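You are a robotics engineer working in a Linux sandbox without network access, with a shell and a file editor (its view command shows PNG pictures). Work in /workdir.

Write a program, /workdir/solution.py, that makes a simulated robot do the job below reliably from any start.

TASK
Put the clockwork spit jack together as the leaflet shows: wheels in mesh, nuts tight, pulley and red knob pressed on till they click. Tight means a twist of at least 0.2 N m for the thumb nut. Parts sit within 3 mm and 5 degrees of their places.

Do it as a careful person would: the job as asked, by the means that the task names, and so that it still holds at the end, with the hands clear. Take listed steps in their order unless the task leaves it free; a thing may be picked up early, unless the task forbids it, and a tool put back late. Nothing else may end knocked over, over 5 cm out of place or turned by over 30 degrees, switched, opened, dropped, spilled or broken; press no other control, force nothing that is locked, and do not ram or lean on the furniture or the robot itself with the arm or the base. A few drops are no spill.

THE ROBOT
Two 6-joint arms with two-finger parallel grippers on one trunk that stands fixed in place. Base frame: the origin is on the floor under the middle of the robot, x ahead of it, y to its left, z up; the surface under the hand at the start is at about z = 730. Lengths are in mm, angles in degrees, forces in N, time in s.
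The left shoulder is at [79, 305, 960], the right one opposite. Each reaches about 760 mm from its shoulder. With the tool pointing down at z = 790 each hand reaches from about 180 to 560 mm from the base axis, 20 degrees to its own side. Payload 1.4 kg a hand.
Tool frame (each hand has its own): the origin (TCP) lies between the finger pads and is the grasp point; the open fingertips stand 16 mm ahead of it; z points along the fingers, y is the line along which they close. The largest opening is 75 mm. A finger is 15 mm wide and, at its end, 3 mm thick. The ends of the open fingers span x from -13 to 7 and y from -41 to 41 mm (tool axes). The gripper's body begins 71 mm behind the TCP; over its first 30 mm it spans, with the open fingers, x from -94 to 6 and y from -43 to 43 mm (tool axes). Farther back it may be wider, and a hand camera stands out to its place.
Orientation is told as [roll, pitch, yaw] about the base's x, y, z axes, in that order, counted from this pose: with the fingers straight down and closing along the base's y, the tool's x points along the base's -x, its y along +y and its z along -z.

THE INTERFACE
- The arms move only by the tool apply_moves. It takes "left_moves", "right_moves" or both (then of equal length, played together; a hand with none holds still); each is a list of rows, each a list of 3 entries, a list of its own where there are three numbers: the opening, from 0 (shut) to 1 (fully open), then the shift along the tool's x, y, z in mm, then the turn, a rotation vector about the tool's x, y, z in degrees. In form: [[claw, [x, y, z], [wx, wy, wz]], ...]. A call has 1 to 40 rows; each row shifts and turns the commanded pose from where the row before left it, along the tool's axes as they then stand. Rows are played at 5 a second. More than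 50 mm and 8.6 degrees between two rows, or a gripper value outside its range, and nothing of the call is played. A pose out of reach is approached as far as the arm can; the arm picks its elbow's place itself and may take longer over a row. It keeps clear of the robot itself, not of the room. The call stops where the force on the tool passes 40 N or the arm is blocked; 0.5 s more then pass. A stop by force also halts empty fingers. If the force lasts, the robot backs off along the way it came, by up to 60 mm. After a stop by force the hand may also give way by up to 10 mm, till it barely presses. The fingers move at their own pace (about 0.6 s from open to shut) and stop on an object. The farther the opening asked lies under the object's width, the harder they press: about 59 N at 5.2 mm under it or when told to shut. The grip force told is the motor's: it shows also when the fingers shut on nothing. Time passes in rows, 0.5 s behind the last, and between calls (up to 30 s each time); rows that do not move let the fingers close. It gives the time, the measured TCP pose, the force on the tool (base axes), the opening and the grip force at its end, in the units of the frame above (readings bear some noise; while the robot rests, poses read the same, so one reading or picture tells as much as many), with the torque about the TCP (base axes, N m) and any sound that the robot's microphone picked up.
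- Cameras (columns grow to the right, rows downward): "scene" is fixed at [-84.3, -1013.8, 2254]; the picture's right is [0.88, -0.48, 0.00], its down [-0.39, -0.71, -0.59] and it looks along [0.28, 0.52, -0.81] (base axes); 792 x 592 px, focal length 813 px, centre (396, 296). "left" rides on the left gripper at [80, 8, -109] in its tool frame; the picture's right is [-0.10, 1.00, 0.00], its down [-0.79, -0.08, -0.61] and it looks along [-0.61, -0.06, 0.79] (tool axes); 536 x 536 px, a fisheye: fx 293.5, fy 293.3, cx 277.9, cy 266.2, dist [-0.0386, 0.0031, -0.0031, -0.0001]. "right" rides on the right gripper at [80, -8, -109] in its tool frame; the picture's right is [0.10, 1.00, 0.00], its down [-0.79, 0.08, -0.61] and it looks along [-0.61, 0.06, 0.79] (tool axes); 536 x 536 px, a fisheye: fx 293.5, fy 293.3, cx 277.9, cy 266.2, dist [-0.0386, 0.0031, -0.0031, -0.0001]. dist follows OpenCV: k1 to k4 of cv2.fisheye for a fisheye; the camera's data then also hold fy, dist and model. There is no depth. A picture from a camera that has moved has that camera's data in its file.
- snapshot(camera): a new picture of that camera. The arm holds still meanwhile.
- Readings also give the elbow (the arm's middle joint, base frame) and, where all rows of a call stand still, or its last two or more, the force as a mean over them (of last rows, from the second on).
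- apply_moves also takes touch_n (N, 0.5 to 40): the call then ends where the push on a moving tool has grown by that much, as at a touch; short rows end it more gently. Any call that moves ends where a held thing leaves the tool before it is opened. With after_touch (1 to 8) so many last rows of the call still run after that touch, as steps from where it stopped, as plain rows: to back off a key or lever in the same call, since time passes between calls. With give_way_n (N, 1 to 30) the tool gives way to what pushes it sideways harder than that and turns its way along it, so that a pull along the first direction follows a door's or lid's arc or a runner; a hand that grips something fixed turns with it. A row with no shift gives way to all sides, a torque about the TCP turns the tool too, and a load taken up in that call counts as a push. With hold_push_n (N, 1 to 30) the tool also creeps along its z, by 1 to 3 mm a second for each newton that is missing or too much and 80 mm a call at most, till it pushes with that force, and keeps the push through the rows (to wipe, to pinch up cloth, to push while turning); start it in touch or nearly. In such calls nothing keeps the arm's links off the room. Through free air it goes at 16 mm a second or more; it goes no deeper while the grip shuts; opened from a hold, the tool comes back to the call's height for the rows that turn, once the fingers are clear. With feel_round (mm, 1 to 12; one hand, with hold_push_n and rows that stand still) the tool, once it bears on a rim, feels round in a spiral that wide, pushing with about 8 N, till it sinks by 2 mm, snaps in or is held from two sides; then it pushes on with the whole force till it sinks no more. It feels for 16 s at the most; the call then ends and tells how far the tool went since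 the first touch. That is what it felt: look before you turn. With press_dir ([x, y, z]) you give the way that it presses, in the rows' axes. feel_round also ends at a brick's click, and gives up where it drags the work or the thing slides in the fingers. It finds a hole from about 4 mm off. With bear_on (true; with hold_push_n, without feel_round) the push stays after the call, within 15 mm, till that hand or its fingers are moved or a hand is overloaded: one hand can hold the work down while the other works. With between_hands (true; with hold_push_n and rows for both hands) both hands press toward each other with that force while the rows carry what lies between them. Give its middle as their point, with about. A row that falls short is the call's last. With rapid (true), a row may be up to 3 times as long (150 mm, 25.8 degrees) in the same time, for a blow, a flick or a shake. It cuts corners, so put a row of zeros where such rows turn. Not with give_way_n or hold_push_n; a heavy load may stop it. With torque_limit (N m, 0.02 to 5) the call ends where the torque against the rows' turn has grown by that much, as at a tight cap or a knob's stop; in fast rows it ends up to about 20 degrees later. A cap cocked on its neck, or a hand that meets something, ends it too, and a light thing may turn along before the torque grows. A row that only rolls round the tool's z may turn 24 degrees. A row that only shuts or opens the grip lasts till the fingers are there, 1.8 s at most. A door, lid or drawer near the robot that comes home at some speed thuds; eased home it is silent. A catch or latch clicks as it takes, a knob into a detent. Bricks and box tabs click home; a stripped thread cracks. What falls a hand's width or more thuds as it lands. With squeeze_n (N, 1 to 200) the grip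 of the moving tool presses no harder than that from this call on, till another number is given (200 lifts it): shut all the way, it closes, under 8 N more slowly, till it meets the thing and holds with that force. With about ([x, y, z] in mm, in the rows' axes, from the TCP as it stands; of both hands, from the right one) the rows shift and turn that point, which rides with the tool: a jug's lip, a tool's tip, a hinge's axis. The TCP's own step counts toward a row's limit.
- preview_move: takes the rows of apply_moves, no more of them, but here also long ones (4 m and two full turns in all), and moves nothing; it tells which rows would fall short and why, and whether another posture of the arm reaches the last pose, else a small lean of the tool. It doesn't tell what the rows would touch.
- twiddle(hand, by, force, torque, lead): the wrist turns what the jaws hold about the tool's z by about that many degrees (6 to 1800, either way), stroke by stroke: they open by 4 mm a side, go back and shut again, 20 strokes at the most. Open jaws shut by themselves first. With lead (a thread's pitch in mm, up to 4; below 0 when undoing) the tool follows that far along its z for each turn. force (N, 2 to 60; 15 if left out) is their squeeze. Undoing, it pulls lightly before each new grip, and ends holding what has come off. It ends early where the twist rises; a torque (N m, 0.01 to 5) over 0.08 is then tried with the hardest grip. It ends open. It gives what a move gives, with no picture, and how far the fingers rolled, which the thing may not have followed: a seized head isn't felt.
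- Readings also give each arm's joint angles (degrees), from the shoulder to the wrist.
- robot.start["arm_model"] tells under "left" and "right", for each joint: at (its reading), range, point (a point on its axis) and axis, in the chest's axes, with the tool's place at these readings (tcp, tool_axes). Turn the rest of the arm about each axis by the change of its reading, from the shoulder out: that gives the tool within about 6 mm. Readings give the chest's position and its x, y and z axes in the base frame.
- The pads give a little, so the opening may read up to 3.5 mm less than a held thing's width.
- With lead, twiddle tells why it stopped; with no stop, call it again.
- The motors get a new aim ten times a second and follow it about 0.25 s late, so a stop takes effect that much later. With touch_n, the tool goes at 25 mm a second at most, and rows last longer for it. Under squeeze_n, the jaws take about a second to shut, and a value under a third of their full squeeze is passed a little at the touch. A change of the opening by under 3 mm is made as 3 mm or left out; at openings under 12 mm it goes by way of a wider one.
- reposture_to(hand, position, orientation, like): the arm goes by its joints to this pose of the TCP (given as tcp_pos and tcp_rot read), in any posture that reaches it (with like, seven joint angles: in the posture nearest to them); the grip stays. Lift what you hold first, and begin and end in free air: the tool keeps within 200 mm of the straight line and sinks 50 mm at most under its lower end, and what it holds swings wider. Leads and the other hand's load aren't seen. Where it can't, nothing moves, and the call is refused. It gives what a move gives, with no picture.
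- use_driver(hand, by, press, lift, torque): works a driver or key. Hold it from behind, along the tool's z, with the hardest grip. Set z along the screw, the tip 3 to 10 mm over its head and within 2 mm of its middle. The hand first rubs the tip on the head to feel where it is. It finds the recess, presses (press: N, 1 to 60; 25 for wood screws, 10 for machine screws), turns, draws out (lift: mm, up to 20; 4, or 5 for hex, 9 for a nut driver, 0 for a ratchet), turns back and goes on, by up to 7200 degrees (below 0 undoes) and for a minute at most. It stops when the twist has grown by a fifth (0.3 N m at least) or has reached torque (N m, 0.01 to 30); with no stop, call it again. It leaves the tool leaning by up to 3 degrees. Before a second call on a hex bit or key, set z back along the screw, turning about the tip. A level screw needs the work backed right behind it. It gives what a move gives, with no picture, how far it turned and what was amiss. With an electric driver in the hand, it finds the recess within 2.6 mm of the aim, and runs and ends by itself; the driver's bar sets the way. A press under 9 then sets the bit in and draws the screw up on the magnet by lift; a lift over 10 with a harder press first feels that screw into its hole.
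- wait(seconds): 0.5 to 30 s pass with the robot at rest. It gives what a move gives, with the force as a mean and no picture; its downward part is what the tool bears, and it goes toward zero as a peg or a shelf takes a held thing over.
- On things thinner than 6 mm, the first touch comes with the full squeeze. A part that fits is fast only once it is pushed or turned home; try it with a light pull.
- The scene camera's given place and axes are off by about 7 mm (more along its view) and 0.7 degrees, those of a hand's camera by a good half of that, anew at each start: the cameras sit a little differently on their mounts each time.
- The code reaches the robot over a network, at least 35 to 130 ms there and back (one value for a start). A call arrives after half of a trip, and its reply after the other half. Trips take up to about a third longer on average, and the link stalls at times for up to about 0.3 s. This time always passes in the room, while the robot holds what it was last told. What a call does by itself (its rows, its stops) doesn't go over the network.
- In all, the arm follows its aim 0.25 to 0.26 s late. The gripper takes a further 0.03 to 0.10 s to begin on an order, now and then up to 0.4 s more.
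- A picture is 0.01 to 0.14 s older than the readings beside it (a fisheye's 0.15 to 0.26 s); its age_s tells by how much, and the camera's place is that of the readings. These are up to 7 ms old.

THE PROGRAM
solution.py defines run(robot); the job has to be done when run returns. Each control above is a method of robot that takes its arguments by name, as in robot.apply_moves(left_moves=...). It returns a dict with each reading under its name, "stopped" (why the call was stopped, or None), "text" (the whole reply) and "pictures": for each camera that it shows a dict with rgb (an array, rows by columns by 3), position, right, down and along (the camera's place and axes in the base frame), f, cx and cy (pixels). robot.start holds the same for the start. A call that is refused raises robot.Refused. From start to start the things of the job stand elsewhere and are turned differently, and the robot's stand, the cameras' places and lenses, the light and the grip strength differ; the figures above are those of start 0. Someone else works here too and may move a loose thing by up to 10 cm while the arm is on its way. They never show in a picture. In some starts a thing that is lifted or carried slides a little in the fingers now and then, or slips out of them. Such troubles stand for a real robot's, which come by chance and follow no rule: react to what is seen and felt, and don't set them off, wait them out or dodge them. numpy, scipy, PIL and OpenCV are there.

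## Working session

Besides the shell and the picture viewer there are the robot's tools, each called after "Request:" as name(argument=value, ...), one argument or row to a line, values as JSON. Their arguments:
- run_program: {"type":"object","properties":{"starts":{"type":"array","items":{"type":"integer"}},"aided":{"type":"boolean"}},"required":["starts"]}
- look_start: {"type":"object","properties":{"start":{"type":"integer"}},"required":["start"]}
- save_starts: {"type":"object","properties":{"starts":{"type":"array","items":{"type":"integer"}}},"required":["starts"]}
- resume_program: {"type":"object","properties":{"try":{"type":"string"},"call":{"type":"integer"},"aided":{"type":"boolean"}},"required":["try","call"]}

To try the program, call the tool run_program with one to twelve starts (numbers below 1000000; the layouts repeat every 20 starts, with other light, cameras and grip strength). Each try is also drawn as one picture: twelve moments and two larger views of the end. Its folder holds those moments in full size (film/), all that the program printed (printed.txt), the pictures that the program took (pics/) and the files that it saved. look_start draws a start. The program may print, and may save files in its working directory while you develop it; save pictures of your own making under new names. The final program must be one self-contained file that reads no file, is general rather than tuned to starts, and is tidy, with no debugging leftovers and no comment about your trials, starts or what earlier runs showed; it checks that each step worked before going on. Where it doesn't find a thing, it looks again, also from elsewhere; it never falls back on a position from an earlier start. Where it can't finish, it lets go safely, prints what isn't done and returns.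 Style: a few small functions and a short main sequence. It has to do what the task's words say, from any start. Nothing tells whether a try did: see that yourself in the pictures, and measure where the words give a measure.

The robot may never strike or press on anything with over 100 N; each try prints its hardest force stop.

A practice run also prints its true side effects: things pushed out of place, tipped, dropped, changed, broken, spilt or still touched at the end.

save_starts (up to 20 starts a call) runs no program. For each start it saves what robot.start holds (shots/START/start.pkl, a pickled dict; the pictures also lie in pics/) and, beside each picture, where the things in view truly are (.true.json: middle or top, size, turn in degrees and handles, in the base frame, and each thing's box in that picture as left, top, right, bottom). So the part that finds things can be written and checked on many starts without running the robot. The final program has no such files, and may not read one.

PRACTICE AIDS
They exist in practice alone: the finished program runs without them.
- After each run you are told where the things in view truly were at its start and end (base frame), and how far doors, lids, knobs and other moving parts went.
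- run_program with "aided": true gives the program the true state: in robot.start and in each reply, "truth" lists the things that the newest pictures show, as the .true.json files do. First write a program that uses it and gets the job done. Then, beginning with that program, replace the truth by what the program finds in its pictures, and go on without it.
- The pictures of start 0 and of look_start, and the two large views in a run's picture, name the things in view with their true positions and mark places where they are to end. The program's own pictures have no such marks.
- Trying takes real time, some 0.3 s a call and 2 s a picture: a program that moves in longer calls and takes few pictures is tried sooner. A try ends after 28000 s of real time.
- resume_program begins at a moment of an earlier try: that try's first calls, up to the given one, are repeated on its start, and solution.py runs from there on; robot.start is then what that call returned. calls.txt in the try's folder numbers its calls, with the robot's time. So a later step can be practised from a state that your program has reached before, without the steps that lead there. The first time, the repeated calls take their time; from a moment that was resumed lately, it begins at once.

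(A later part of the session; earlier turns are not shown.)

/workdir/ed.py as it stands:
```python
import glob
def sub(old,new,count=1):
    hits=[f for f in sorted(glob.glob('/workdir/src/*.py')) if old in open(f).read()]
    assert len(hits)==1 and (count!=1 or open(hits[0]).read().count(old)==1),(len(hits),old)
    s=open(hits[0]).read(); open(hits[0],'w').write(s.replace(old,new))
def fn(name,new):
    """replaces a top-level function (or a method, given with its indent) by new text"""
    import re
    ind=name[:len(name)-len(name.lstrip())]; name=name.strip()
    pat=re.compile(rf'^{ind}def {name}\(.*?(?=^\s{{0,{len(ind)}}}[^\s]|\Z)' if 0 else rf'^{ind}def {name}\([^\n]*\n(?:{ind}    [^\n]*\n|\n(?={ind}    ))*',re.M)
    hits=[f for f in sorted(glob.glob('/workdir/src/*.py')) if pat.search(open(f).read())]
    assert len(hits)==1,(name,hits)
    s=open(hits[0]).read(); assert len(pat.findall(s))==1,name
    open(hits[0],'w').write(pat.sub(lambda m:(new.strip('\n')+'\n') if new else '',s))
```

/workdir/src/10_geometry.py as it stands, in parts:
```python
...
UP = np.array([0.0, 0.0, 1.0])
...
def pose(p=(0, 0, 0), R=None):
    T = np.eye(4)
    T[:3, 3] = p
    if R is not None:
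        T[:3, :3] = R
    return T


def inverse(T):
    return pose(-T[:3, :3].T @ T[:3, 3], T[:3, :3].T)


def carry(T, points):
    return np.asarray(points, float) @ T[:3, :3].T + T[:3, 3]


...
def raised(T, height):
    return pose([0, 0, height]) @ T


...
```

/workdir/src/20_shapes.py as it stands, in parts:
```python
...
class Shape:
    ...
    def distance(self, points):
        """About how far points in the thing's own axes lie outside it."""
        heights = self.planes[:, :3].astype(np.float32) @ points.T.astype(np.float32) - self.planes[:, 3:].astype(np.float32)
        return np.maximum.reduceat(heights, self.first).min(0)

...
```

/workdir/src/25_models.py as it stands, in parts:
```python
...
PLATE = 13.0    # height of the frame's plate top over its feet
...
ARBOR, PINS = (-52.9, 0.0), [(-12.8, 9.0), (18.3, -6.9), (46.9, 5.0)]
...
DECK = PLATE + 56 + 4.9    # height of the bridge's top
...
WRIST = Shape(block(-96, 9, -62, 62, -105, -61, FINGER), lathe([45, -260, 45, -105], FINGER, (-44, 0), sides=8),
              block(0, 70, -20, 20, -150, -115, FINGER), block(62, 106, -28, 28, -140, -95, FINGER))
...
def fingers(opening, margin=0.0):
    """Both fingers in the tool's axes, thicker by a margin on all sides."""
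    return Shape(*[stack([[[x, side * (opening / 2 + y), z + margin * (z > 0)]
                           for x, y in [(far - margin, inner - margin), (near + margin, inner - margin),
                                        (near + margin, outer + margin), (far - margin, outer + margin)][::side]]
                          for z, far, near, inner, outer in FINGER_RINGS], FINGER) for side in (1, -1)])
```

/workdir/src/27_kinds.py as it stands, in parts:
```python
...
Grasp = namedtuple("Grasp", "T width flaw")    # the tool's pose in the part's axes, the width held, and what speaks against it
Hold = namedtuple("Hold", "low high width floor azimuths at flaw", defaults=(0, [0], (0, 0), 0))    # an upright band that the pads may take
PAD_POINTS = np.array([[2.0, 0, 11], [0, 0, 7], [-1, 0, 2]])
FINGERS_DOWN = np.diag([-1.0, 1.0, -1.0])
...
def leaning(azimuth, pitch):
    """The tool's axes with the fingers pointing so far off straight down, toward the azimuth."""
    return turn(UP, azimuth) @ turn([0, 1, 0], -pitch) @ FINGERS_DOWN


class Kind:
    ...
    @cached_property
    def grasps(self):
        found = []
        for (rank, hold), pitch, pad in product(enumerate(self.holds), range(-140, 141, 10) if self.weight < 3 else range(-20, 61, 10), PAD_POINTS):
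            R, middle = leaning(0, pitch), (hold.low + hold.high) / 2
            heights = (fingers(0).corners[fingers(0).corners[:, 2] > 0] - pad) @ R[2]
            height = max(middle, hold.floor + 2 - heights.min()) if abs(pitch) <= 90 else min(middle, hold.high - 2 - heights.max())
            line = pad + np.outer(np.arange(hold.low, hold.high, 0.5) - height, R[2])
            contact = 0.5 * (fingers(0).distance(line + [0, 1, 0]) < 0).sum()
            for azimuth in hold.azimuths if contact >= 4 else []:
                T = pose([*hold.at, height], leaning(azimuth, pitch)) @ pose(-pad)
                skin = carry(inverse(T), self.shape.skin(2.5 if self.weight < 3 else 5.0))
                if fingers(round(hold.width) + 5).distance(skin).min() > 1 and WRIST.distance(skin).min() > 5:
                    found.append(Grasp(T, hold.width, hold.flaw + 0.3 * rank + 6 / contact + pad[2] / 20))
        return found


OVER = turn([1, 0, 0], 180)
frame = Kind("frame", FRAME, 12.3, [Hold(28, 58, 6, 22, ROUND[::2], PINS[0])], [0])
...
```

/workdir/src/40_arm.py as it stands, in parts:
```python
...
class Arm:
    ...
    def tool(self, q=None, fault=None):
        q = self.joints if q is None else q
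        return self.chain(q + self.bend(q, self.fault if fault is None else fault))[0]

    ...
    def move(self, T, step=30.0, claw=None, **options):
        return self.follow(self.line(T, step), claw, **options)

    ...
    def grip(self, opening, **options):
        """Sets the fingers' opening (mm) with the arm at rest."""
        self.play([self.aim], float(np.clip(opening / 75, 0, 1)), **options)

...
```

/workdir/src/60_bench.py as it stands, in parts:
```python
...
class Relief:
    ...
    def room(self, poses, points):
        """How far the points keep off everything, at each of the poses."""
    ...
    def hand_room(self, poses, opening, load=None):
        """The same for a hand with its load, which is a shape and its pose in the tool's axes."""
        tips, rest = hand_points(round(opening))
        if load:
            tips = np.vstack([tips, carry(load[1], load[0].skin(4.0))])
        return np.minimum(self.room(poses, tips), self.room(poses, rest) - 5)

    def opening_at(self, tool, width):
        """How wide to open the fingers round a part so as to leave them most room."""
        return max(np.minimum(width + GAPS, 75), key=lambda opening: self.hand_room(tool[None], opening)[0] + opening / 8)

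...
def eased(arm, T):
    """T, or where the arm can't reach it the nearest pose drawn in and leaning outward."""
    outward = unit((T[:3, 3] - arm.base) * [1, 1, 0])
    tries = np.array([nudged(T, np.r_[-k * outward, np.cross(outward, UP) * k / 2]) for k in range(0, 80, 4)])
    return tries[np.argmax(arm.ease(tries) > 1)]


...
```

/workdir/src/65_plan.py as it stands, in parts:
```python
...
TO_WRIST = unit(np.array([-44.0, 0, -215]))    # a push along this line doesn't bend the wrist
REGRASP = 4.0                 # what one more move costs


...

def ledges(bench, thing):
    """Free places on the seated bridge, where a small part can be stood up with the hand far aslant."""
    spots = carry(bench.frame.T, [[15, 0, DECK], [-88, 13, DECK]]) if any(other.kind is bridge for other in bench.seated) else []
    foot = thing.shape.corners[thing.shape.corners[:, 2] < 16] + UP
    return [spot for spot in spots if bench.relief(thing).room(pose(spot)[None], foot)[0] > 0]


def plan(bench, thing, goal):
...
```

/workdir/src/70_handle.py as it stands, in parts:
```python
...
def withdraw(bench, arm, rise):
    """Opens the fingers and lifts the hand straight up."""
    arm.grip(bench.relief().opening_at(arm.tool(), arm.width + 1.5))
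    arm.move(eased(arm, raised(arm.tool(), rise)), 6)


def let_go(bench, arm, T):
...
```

```bash
cd /workdir; export OMP_NUM_THREADS=1 OPENBLAS_NUM_THREADS=1; cat > _e.py <<'E'
from ed import *
sub("PAD_POINTS = np.array([[2.0, 0, 11], [0, 0, 7], [-1, 0, 2]])","PAD_POINTS = np.array([[2.0, 0, 13.5], [2, 0, 11], [0, 0, 7], [-1, 0, 2]])")
fn('    grasps','''
    def grasps(self):
        found, tip = [], fingers(0).corners[fingers(0).corners[:, 2] > 0]
        skin = self.shape.skin(2.5 if self.weight < 3 else 5.0)
        for (rank, hold), pitch, pad in product(enumerate(self.holds), range(-140, 141, 10) if self.weight < 3 else range(-20, 61, 10), PAD_POINTS):
            R, middle = leaning(0, pitch), (hold.low + hold.high) / 2
            clear = max(middle, hold.floor + 2 - ((tip - pad) @ R[2]).min())    # a height at which the fingertips keep off the floor
            for height in {clear, middle} if abs(pitch) > 40 and clear > middle + 2 else {clear}:
                line = pad + np.outer(np.arange(hold.low, hold.high, 0.5) - height, R[2])
                contact = 0.5 * (fingers(0).distance(line + [0, 1, 0]) < 0).sum()
                for azimuth in hold.azimuths if contact >= 4 else []:
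                    T = pose([*hold.at, height], leaning(azimuth, pitch)) @ pose(-pad)
                    points = carry(inverse(T), skin)
                    if fingers(round(hold.width) + 5).distance(points).min() > 1 and WRIST.distance(points).min() > 5:
                        found.append(Grasp(T, hold.width, hold.flaw + 0.3 * rank + 6 / contact + pad[2] / 20 + 1.5 * (pad[2] > 12)))
        return found
''')
fn('ledges','''
def ledges(bench, thing):
    """Free places on the jack, where a slim part can be stood up with the hand far aslant."""
    relief, foot = bench.relief(thing), thing.shape.corners[thing.shape.corners[:, 2] < 16]
    spots = carry(bench.frame.T, LEDGES)
    return [spot for spot in spots if relief.room(pose(spot + UP)[None], foot)[0] > 0 > relief.room(pose(spot - UP)[None], np.zeros((1, 3)))[0]]
''')
sub("REGRASP = 4.0                 # what one more move costs","REGRASP = 4.0                 # what one more move costs\nLEDGES = [(ARBOR[0] - 20, 0, PLATE + 23.5), (15, 0, DECK), (-88, 13, DECK)]    # on the barrel and on the bridge")
sub('''    arm.grip(bench.relief().opening_at(arm.tool(), arm.width + 1.5))
''','''    arm.grip(bench.relief().opening_at(arm.tool(), arm.width + 1.5))
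    if arm.tool()[2, 2] > -0.8 and bench.relief().hand_room(arm.tool()[None], arm.width)[0] < -3:
        arm.move(eased(arm, raised(arm.tool() @ pose([0, 0, -30]), 2)), 6)
''')
sub('"""Opens the fingers and lifts the hand straight up."""','"""Opens the fingers, draws them out from under whatever overhangs them, and lifts the hand."""')
E
python3 _e.py; python3 _s.py | sed 's/np.float64//g' | cut -c1-600 | grep -v seat; python3 dry.py 0 1 2 3 4 5 6 7 8 9 > v/d0.txt 2>&1 & python3 dry.py 10 11 12 13 14 15 16 17 18 19 > v/d1.txt 2>&1; wait; cat v/d0.txt v/d1.txt
```

```text
4 fly 1346
 first {((12.4), -120): (4.4), ((12.4), -110): (2.7), ((12.4), -100): (2.4), ((12.4), -90): (4.0), ((12.4), 60): (3.5), ((12.4), 70): (2.8), ((12.4), 80): (2.5), ((12.4), 90): (2.5), ((12.4), 100): (2.7), ((12.4), 110): (3.0)}
  table {((42.4), -60): (0.8), ((42.4), -50): (0.6), ((42.4), -40): (0.5), ((42.4), -30): (0.3), ((42.4), 30): (0.6), ((42.4), 40): (0.8), ((42.4), 50): (1.0), ((12.4), -60): (0.8), ((12.4), -50): (0.6), ((12.4), -40): (0.5), ((12.4), -30): (0.3), ((12.4), 30): (0.6), ((12.4), 40): (0.8), ((12.4), 50): (1.0)}
  ledge {((42.4), -70): (1.5), ((42.4), -60): (1.1), ((42.4), -50): (0.9), ((42.4), -40): (0.5), ((42.4), -30): (0.4), ((42.4), 30): (1.0), ((42.4), 40): (1.5), ((42.4), 50): (3.4), ((42.4), 60): (3.9), ((12.4), -70): (1.2), ((12.4), -60): (0.9), ((12.4), -50): (0.7), ((12.4), -40): (0.5), ((12.4), -30): (0.3), ((12.4), 30): (0.9), ((12.4), 40): (1.4), ((12.4), 50): (2.9), ((12.4), 60): (1.8), ((12.4), 70): (7.7)}
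8 red knob 168
 first {((13.2), -90): (15.3), ((13.2), -80): (13.2), ((13.2), -70): (14.1), ((13.2), 60): (4.0), ((13.2), 70): (3.7), ((13.2), 80): (3.5), ((13.2), 90): (2.7), ((13.2), 100): (2.3), ((13.2), 110): (3.8), ((13.2), 120): (12.2)}
  table {((13.2), -60): (2.4), ((13.2), -50): (2.3), ((13.2), -40): (1.4), ((13.2), -30): (1.2), ((13.2), 30): (1.5), ((13.2), 40): (2.4), ((13.2), 50): (2.6)}
  ledge {((13.2), -80): (8.7), ((13.2), -70): (7.5), ((13.2), -60): (7.2), ((13.2), -50): (7.0), ((13.2), -40): (6.8), ((13.2), -30): (6.7), ((13.2), 30): (3.0), ((13.2), 40): (8.3), ((13.2), 50): (7.9), ((13.2), 60): (7.9), ((13.2), 70): (8.4), ((13.2), 80): (9.6)}
14 key 790
 first {((12.4), -140): (4.0), ((12.4), -130): (3.4), ((12.4), -120): (2.8), ((12.4), -110): (2.4), ((12.4), -100): (2.5), ((12.4), -90): (4.0), ((44.8), -140): (11.7), ((44.8), -130): (10.2), ((44.8), -120): (8.4), ((44.8), -110): (6.3), ((44.8), -100): (4.8), ((44.8), -90): (6.4), ((44.8), -80): (8.8)}
  table {((4.6), -50): (0.6), ((4.6), -40): (0.5), ((4.6), -30): (0.4), ((4.6), 30): (0.6), ((4.6), 40): (0.8), ((12.4), -40): (0.8), ((12.4), -30): (0.6), ((12.4), 30): (0.9), ((44.8), -50): (0.6), ((44.8), -40): (0.5), ((44.8), -30): (0.4), ((44.8), 30): (0.6), ((44.8), 40): (0.8)}
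  ledge {((4.6), -70): (1.2), ((4.6), -60): (0.9), ((4.6), -50): (0.6), ((4.6), -40): (0.4), ((4.6), -30): (0.3), ((4.6), 30): (0.7), ((4.6), 40): (0.9), ((4.6), 50): (1.1), ((4.6), 60): (1.4), ((4.6), 70): (2.2), ((12.4), -70): (5.9), ((12.4), -60): (1.3), ((12.4), -50): (0.9), ((12.4), -40): (0.7), ((12.4), -30): (0.5), ((12.4), 30): (1.4), ((12.4), 40): (6.8), ((12.4), 50): (6.6), ((12.4), 60): (6.7), ((12.4), 70): (8.7), ((44.8), -70): (1.0), ((44.8), -60): (0.8), ((44.8), -50): (0.6), ((44.8), -40): (0.4), ((44.8), -30): (0.3), ((44.8), 30): (0.7), ((44.8), 40): (0.9), ((44.8), 50): (1.1)
3 thumb nut 140
 first {((25.2), 140): (5.2)}
  table {((25.2), -60): (2.2), ((25.2), -50): (2.2), ((25.2), -40): (0.8), ((25.2), -30): (0.6), ((25.2), 30): (0.9), ((25.2), 40): (2.2), ((25.2), 50): (2.4)}
  ledge {((25.2), -80): (2.8), ((25.2), -70): (1.5), ((25.2), -60): (1.2), ((25.2), -50): (0.9), ((25.2), -40): (0.7), ((25.2), -30): (0.5), ((25.2), 30): (1.1), ((25.2), 40): (1.6), ((25.2), 50): (2.3), ((25.2), 60): (3.4), ((25.2), 70): (4.4), ((25.2), 80): (5.2)}
0 14s site [280.   0.] | aside ratchet | yaw -90 | pillar T88l:1/1 T0l:0/0 
1 10s site [300.   0.] | yaw -88 | pillar T88l:2/1 T0l:0/0 
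2 11s site [285.   0.] | yaw -90 | pillar T89l:2/1 T0l:0/1  | thumb nut T25l:1/1 T0l:1/0 
3 15s site [280.   0.] | yaw -89 | pillar T89l:2/2 T0l:0/0  | thumb nut T175r:2/2 T105r:1/1^ T0r:1/1 
4 19s site [310.   0.] | yaw -90 | fly T81l:2/4 T0l:0/0  | pillar T88l:1/1 T88l:1/1 T0l:0/0  | pillar T90l:2/1 T0l:0/0  | bridge T0r:2/4  | pawl T0l:4/3 
5 15s site [285.   0.] | aside thumb nut | yaw -92 | large wheel T59l:1/0 T59l:2/0  | ratchet T35l:1/4  | pawl T0l:2/5  | pulley T91r:2/1 T0r:1/1 
6 9s site [285.   0.] | yaw -90 | thumb nut T32l:1/1 T0l:1/1 
7 11s site [310.   0.] | yaw -121 | yaw -91 | spring barrel T0l:1/6  | thumb nut T87r:1/1 T0r:1/1 
8 12s site [310.   0.] | yaw -91 | pawl T0r:4/4  | red knob T99r:1/23 
9 11s site [280.   0.] | yaw -90 | pillar T89l:1/2 T0l:0/0 
10 14s site [305.   0.] | yaw -92 | ratchet T40l:1/1 T0l:1/1  | pawl T45r:1/1 T0r:1/1  | red knob T0r:6/1 
11 13s site [310.   0.] | yaw -91 | small wheel T0l:1/6  | pawl T15l:2/5  | key T101r:1/1 T101l:2/7^ T0l:1/0 
12 12s site [280.   0.] | aside thumb nut | yaw -91 | pillar T90l:2/1 T0l:0/1  | sweep 19
13 7s site [280.  60.] | yaw -88
14 13s site [310.   0.] | yaw -92 | key T100r:1/1 T100l:2/7^ T0l:1/0 
15 9s site [305.   0.] | frame T0l:1/5  | yaw 89 | thumb nut T29r:1/1 T0r:1/1  | pawl T0l:1/5 
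16 11s site [310.   0.] | yaw -88 | thumb nut T91r:1/1 T0r:1/1  | thumb nut T92r:1/2^ T0r:1/1 
17 10s site [295.   0.] | yaw -89 | thumb nut T50l:1/0 T50l:1/1 
18 12s site [310.   0.] | yaw -88 | key T101r:1/1 T101r:8/1^ T0l:1/0 
19 11s site [290.   0.] | yaw -91 | thumb nut T47r:1/0 T0r:1/1 
```

```bash
cd /workdir && ls && wc -l src/*
```

```text
_e.py
_s.py
_t.py
_t2.py
_t3.py
_t4.py
ba.py
base.py
build.py
dev.py
dry.py
ed.py
errm.py
kin.py
m_frame.py
m_grip.py
m_grip2.py
m_parts.py
meas.py
mont.py
pics
runs
sheet.py
shots
solution.py
src
start0
summ.py
t
v
    12 src/05_head.py
    99 src/10_geometry.py
   122 src/20_shapes.py
    68 src/25_models.py
    77 src/27_kinds.py
   108 src/30_views.py
   202 src/40_arm.py
    27 src/50_fit.py
    98 src/55_calib.py
   157 src/57_find.py
   180 src/60_bench.py
   180 src/62_look.py
   104 src/65_plan.py
   128 src/70_handle.py
   199 src/75_seat.py
    75 src/80_main.py
    11 src/90_run.py
  1847 total
```

```bash
cd /workdir && cat src/80_main* src/90_run* && cat t/common.py && cat build.py ed.py
```

```text
# ---------------------------------------------------------------- the job

def whole_jack():
    return Shape(FRAME.placed(pose()), *[seat.kind.shape.placed(seat_pose(pose(), seat, seat.yaws[0])) for seat in SEATS])


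def footing(T, point):
    """How far a point lies outside the frame's plate, with the frame at T."""
    return np.linalg.norm(np.maximum(np.abs(carry(inverse(T), point)[:2]) - FRAME.corners.max(0)[:2], 0))


def in_the_way(bench, site):
    """A loose part that would lie too near the jack on this site to be taken up with ease."""
    for thing in bench.loose:
        distance = footing(site, thing.middle) - thing.shape.radius
        if distance < 100:
            plain = taking(bench, bench.relief(), thing.kind, thing.T @ thing.kind.twins)[0].min()
            beside = taking(bench, Relief([bench.mat, Thing(whole_jack(), site), *bench.loose]), thing.kind, thing.T @ thing.kind.twins)[0].min()
            if distance < 12 or beside > plain + REGRASP:
                return thing


def choose_site(bench):
    """The frame's place for the work: on the bare table within easy reach of both hands, with few parts in the way."""
    sites = [pose([x, y, TABLE_TOP], turn(UP, heading(bench.mat.T[:3, 0]) - 90)) for x in range(280, 351, 5) for y in range(-60, 61, 10)]
    sites = [T for T in sites if 70 - TABLE_HALF[0] < carry(inverse(bench.mat.T), T[:3, 3])[0] < -195]
    return min(sites, key=lambda T: np.linalg.norm(T[:2, 3] - [310, 0]) / 60
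               + sum(np.clip((60 - footing(T, thing.middle)) / 30, 0, 1) for thing in bench.loose))


def bring_frame(bench):
    """Clears a place in front of the robot and carries the frame there."""
    site = choose_site(bench)
    while thing := in_the_way(bench, site):
        stops = list(rests(thing, free_spots(bench, thing), False))
        aside = Stop(np.concatenate([stop.poses for stop in stops]), np.concatenate([stop.extra for stop in stops]), 25, False)
        arm = fetch(bench, lambda: thing, aside)
        put_down(bench, arm, next_stop(bench, arm, [aside])[1])
    yaws = np.arange(0, 360, 15)
    poses = np.array([site @ pose(R=turn(UP, yaw)) for yaw in yaws])
    free = (bench.relief(bench.frame).room(poses, FRAME.skin(6.0)) > 4) | (yaws % 180 == 0)
    goal = Stop(poses[free], np.where(yaws % 180, 3 * REGRASP + np.abs(wrap(yaws, 180)) / 10, yaws / 90)[free], 45, False)
    while min(frame.apart(bench.frame.T, T) @ np.array([1, 4]) for T in poses[::12]) > 40:
        arm = fetch(bench, lambda: bench.frame, goal)
        put_down(bench, arm, next_stop(bench, arm, [goal])[1])
        bench.move_jack(jack_in(bench, arm.look()))
        bench.frame.sure = True


def part_for(bench, seat):
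    """The handiest loose part for a seat."""
    if not any(thing.kind is seat.kind for thing in bench.loose):
        search(bench, seat.kind)
    place = seat_pose(bench.frame.T, seat)[:3, 3]
    return min((thing for thing in bench.loose if thing.kind is seat.kind), key=lambda thing: np.linalg.norm(thing.middle - place))


def fill(bench, seat):
    """Puts a part on a seat and makes it fast."""
    if not any(thing.seat == seat for thing in bench.seated):
        mount(bench, fetch(bench, lambda: part_for(bench, seat), seat_stop(bench, seat)), seat)
    if seat.kind is nut:
        screw_down(bench, next(thing for thing in bench.seated if thing.seat == seat))


def persist(bench, step, *arguments):
    """Does a step, beginning anew with empty hands where something goes amiss."""
    for tries_left in range(7, -1, -1):
        try:
            return step(bench, *arguments)
        except Stuck as trouble:
            say('TROUBLE', trouble)
            recover(bench)
            if not tries_left:
                raise
def run(robot):
    bench = Bench(robot)
    try:
        get_bearings(bench)
        persist(bench, bring_frame)
        for seat in SEATS:
            persist(bench, fill, seat)
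    except (Stuck, robot.Refused) as trouble:
        print(f"Not done, as {trouble}:", ", ".join(seat.kind.name for seat in SEATS if seat not in [thing.seat for thing in bench.seated]))
    for arm in bench.arms:
        bench.park(arm)
import pickle,time,sys,io,glob,traceback,os,resource
np.set_printoptions(precision=1,suppress=True,linewidth=220,legacy='1.25')
cv2.setNumThreads(1)
G=globals()
class Rec:
    def __init__(s,robot,n=0): s.r=robot; s.start=robot.start; s.Refused=robot.Refused; s.n=n; s.f=open('log.txt','w',buffering=1); s.truth=robot.start.get('truth') or []; G['LOG']=s; s.clock=0
    def say(s,*a): print(f'[{s.n}]',*a,file=s.f)
    def __getattr__(s,name):
        def call(**k):
            r=getattr(s.r,name)(**k); s.n+=name!='preview_move'
            if r.get('truth'): s.truth=r['truth']
            if name!='snapshot':
                side=k.get('hand') or ('left' if 'left_moves' in k else 'right'); o={a:b for a,b in k.items() if 'moves' not in a}; s.clock=r.get('clock')
                extra=[l for l in r['text'].split('\n') if l and 'joints allow' not in l and not l.startswith(('left_','right_','clock','chest','truth'))]
                s.say(side[0],len(k.get(side+'_moves',[])),o or '',r.get(side+'_tcp_pos'),'F',r.get(side+'_wrist_force'),'M',r.get(side+'_torque'),'w',r.get(side+'_gripper_width'),r.get(side+'_gripper_force'),'!! '*bool(extra)+' | '.join(extra)[:300])
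            return r
        return call
def say(*a): LOG.say('##',*a)
class Pk(pickle.Pickler):
    def persistent_id(s,o):
        if isinstance(o,(Rec,)): return 'LOG'
        if isinstance(o,Seat): return ('seat',SEATS.index(o))
        if isinstance(o,(type,Shape,Kind)):
            for k,v in G.items():
                if v is o: return k
class Upk(pickle.Unpickler):
    def persistent_load(s,k): return SEATS[k[1]] if isinstance(k,tuple) else G[k]
def keep(name,o):
    o.known=(None,None)
    for a in o.arms: a.picture=dict(a.picture,rgb=np.zeros((536,536,0),np.uint8))
    Pk(open(f'{name}.pk','wb')).dump((LOG.n,o)); say('=====',name,'clock',LOG.clock,'cpu',round(time.process_time()),'MB',resource.getrusage(0).ru_maxrss//1024,time.strftime('%H:%M'))
def back(robot,path):
    Rec(robot); LOG.n,o=Upk(open(path,'rb')).load()
    for a in o.arms: a.clicked=False
    return o
def snap(v,c,half,things,name):
    c=np.array(c,float); z=unit(c-v.eye); x=unit(np.cross(z,UP)) if abs(z[2])<0.97 else unit(np.cross(v.T[:3,1],z)); y=np.cross(z,x); scale=150/half
    a,b=np.meshgrid((np.arange(300)-150)/scale,(np.arange(300)-150)/scale); im=cv2.remap(v.rgb,v.project(c+a[...,None]*x+b[...,None]*y).astype(np.float32),None,cv2.INTER_CUBIC)
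    im=(255*(im/255)**.65).astype(np.uint8); L=np.linalg.norm(c-v.eye)
    for k,(s,T) in enumerate(things):
        for p in v.trace(s,T,[t for j,t in enumerate(things) if j!=k],2.5)[0]-v.eye:
            u=int(round(p@x/(p@z)*L*scale+150)); w=int(round(p@y/(p@z)*L*scale+150))
            if 0<=u<299 and 0<=w<299: im[w:w+1+(half<60),u:u+1+(half<60)]=[(0,255,0),(255,0,255),(0,255,255),(255,0,0)][k%4]
    cv2.putText(im,f'{LOG.n} {name}',(2,14),0,.5,(255,255,0),1); cv2.imwrite(f'x{LOG.n:04d}_{name.split()[0]}.jpg',im[...,::-1])
    G.setdefault('VIEWS',open('views.pk','wb')); pickle.dump((LOG.n,name,v.arm.side,v.q,v.width,v.T,[T for s,T in things],LOG.truth),VIEWS); VIEWS.flush()
_persist=persist
def persist(bench,step,*a):
    keep('s%d'%SEATS.index(a[0]) if a else step.__name__,bench); return _persist(bench,step,*a)
_run=run
def run(robot):
    try: _run(Rec(robot))
    except Exception: say('CRASH',traceback.format_exc()); raise
    say('===== finished',LOG.clock,round(time.process_time()),time.strftime('%H:%M'))
def resume(robot,path,last=17):
    B=back(robot,path); name=os.path.basename(path)[:-3]; first=int(name[1:]) if name[0]=='s' else 0
    try:
        if name=='bring_frame': persist(B,bring_frame)
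        for seat in SEATS[first:last]: persist(B,fill,seat)
        keep('s%d'%last,B)
    except Exception: say('CRASH',traceback.format_exc()); raise
    for a in B.arms: B.park(a)
#!/usr/bin/env python3
"""build.py [test.py ...] : concatenates src (and tests) into solution.py; with no test, the debug lines are stripped"""
import glob,sys,re
parts=[open(f).read().strip('\n') for f in sorted(glob.glob('/workdir/src/*.py'))]
if len(sys.argv)==1: parts=['\n'.join(l for l in p.split('\n') if not re.match(r'\s*(say|snap)\(',l)) for p in parts]
parts+=[open(f).read() for f in sys.argv[1:]]
text='\n\n\n'.join(parts)+'\n'; compile(text,'solution.py','exec')
open('/workdir/solution.py','w').write(text)
import glob
def sub(old,new,count=1):
    hits=[f for f in sorted(glob.glob('/workdir/src/*.py')) if old in open(f).read()]
    assert len(hits)==1 and (count!=1 or open(hits[0]).read().count(old)==1),(len(hits),old)
    s=open(hits[0]).read(); open(hits[0],'w').write(s.replace(old,new))
def fn(name,new):
    """replaces a top-level function (or a method, given with its indent) by new text"""
    import re
    ind=name[:len(name)-len(name.lstrip())]; name=name.strip()
    pat=re.compile(rf'^{ind}def {name}\(.*?(?=^\s{{0,{len(ind)}}}[^\s]|\Z)' if 0 else rf'^{ind}def {name}\([^\n]*\n(?:{ind}    [^\n]*\n|\n(?={ind}    ))*',re.M)
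    hits=[f for f in sorted(glob.glob('/workdir/src/*.py')) if pat.search(open(f).read())]
    assert len(hits)==1,(name,hits)
    s=open(hits[0]).read(); assert len(pat.findall(s))==1,name
    open(hits[0],'w').write(pat.sub(lambda m:(new.strip('\n')+'\n') if new else '',s))
```

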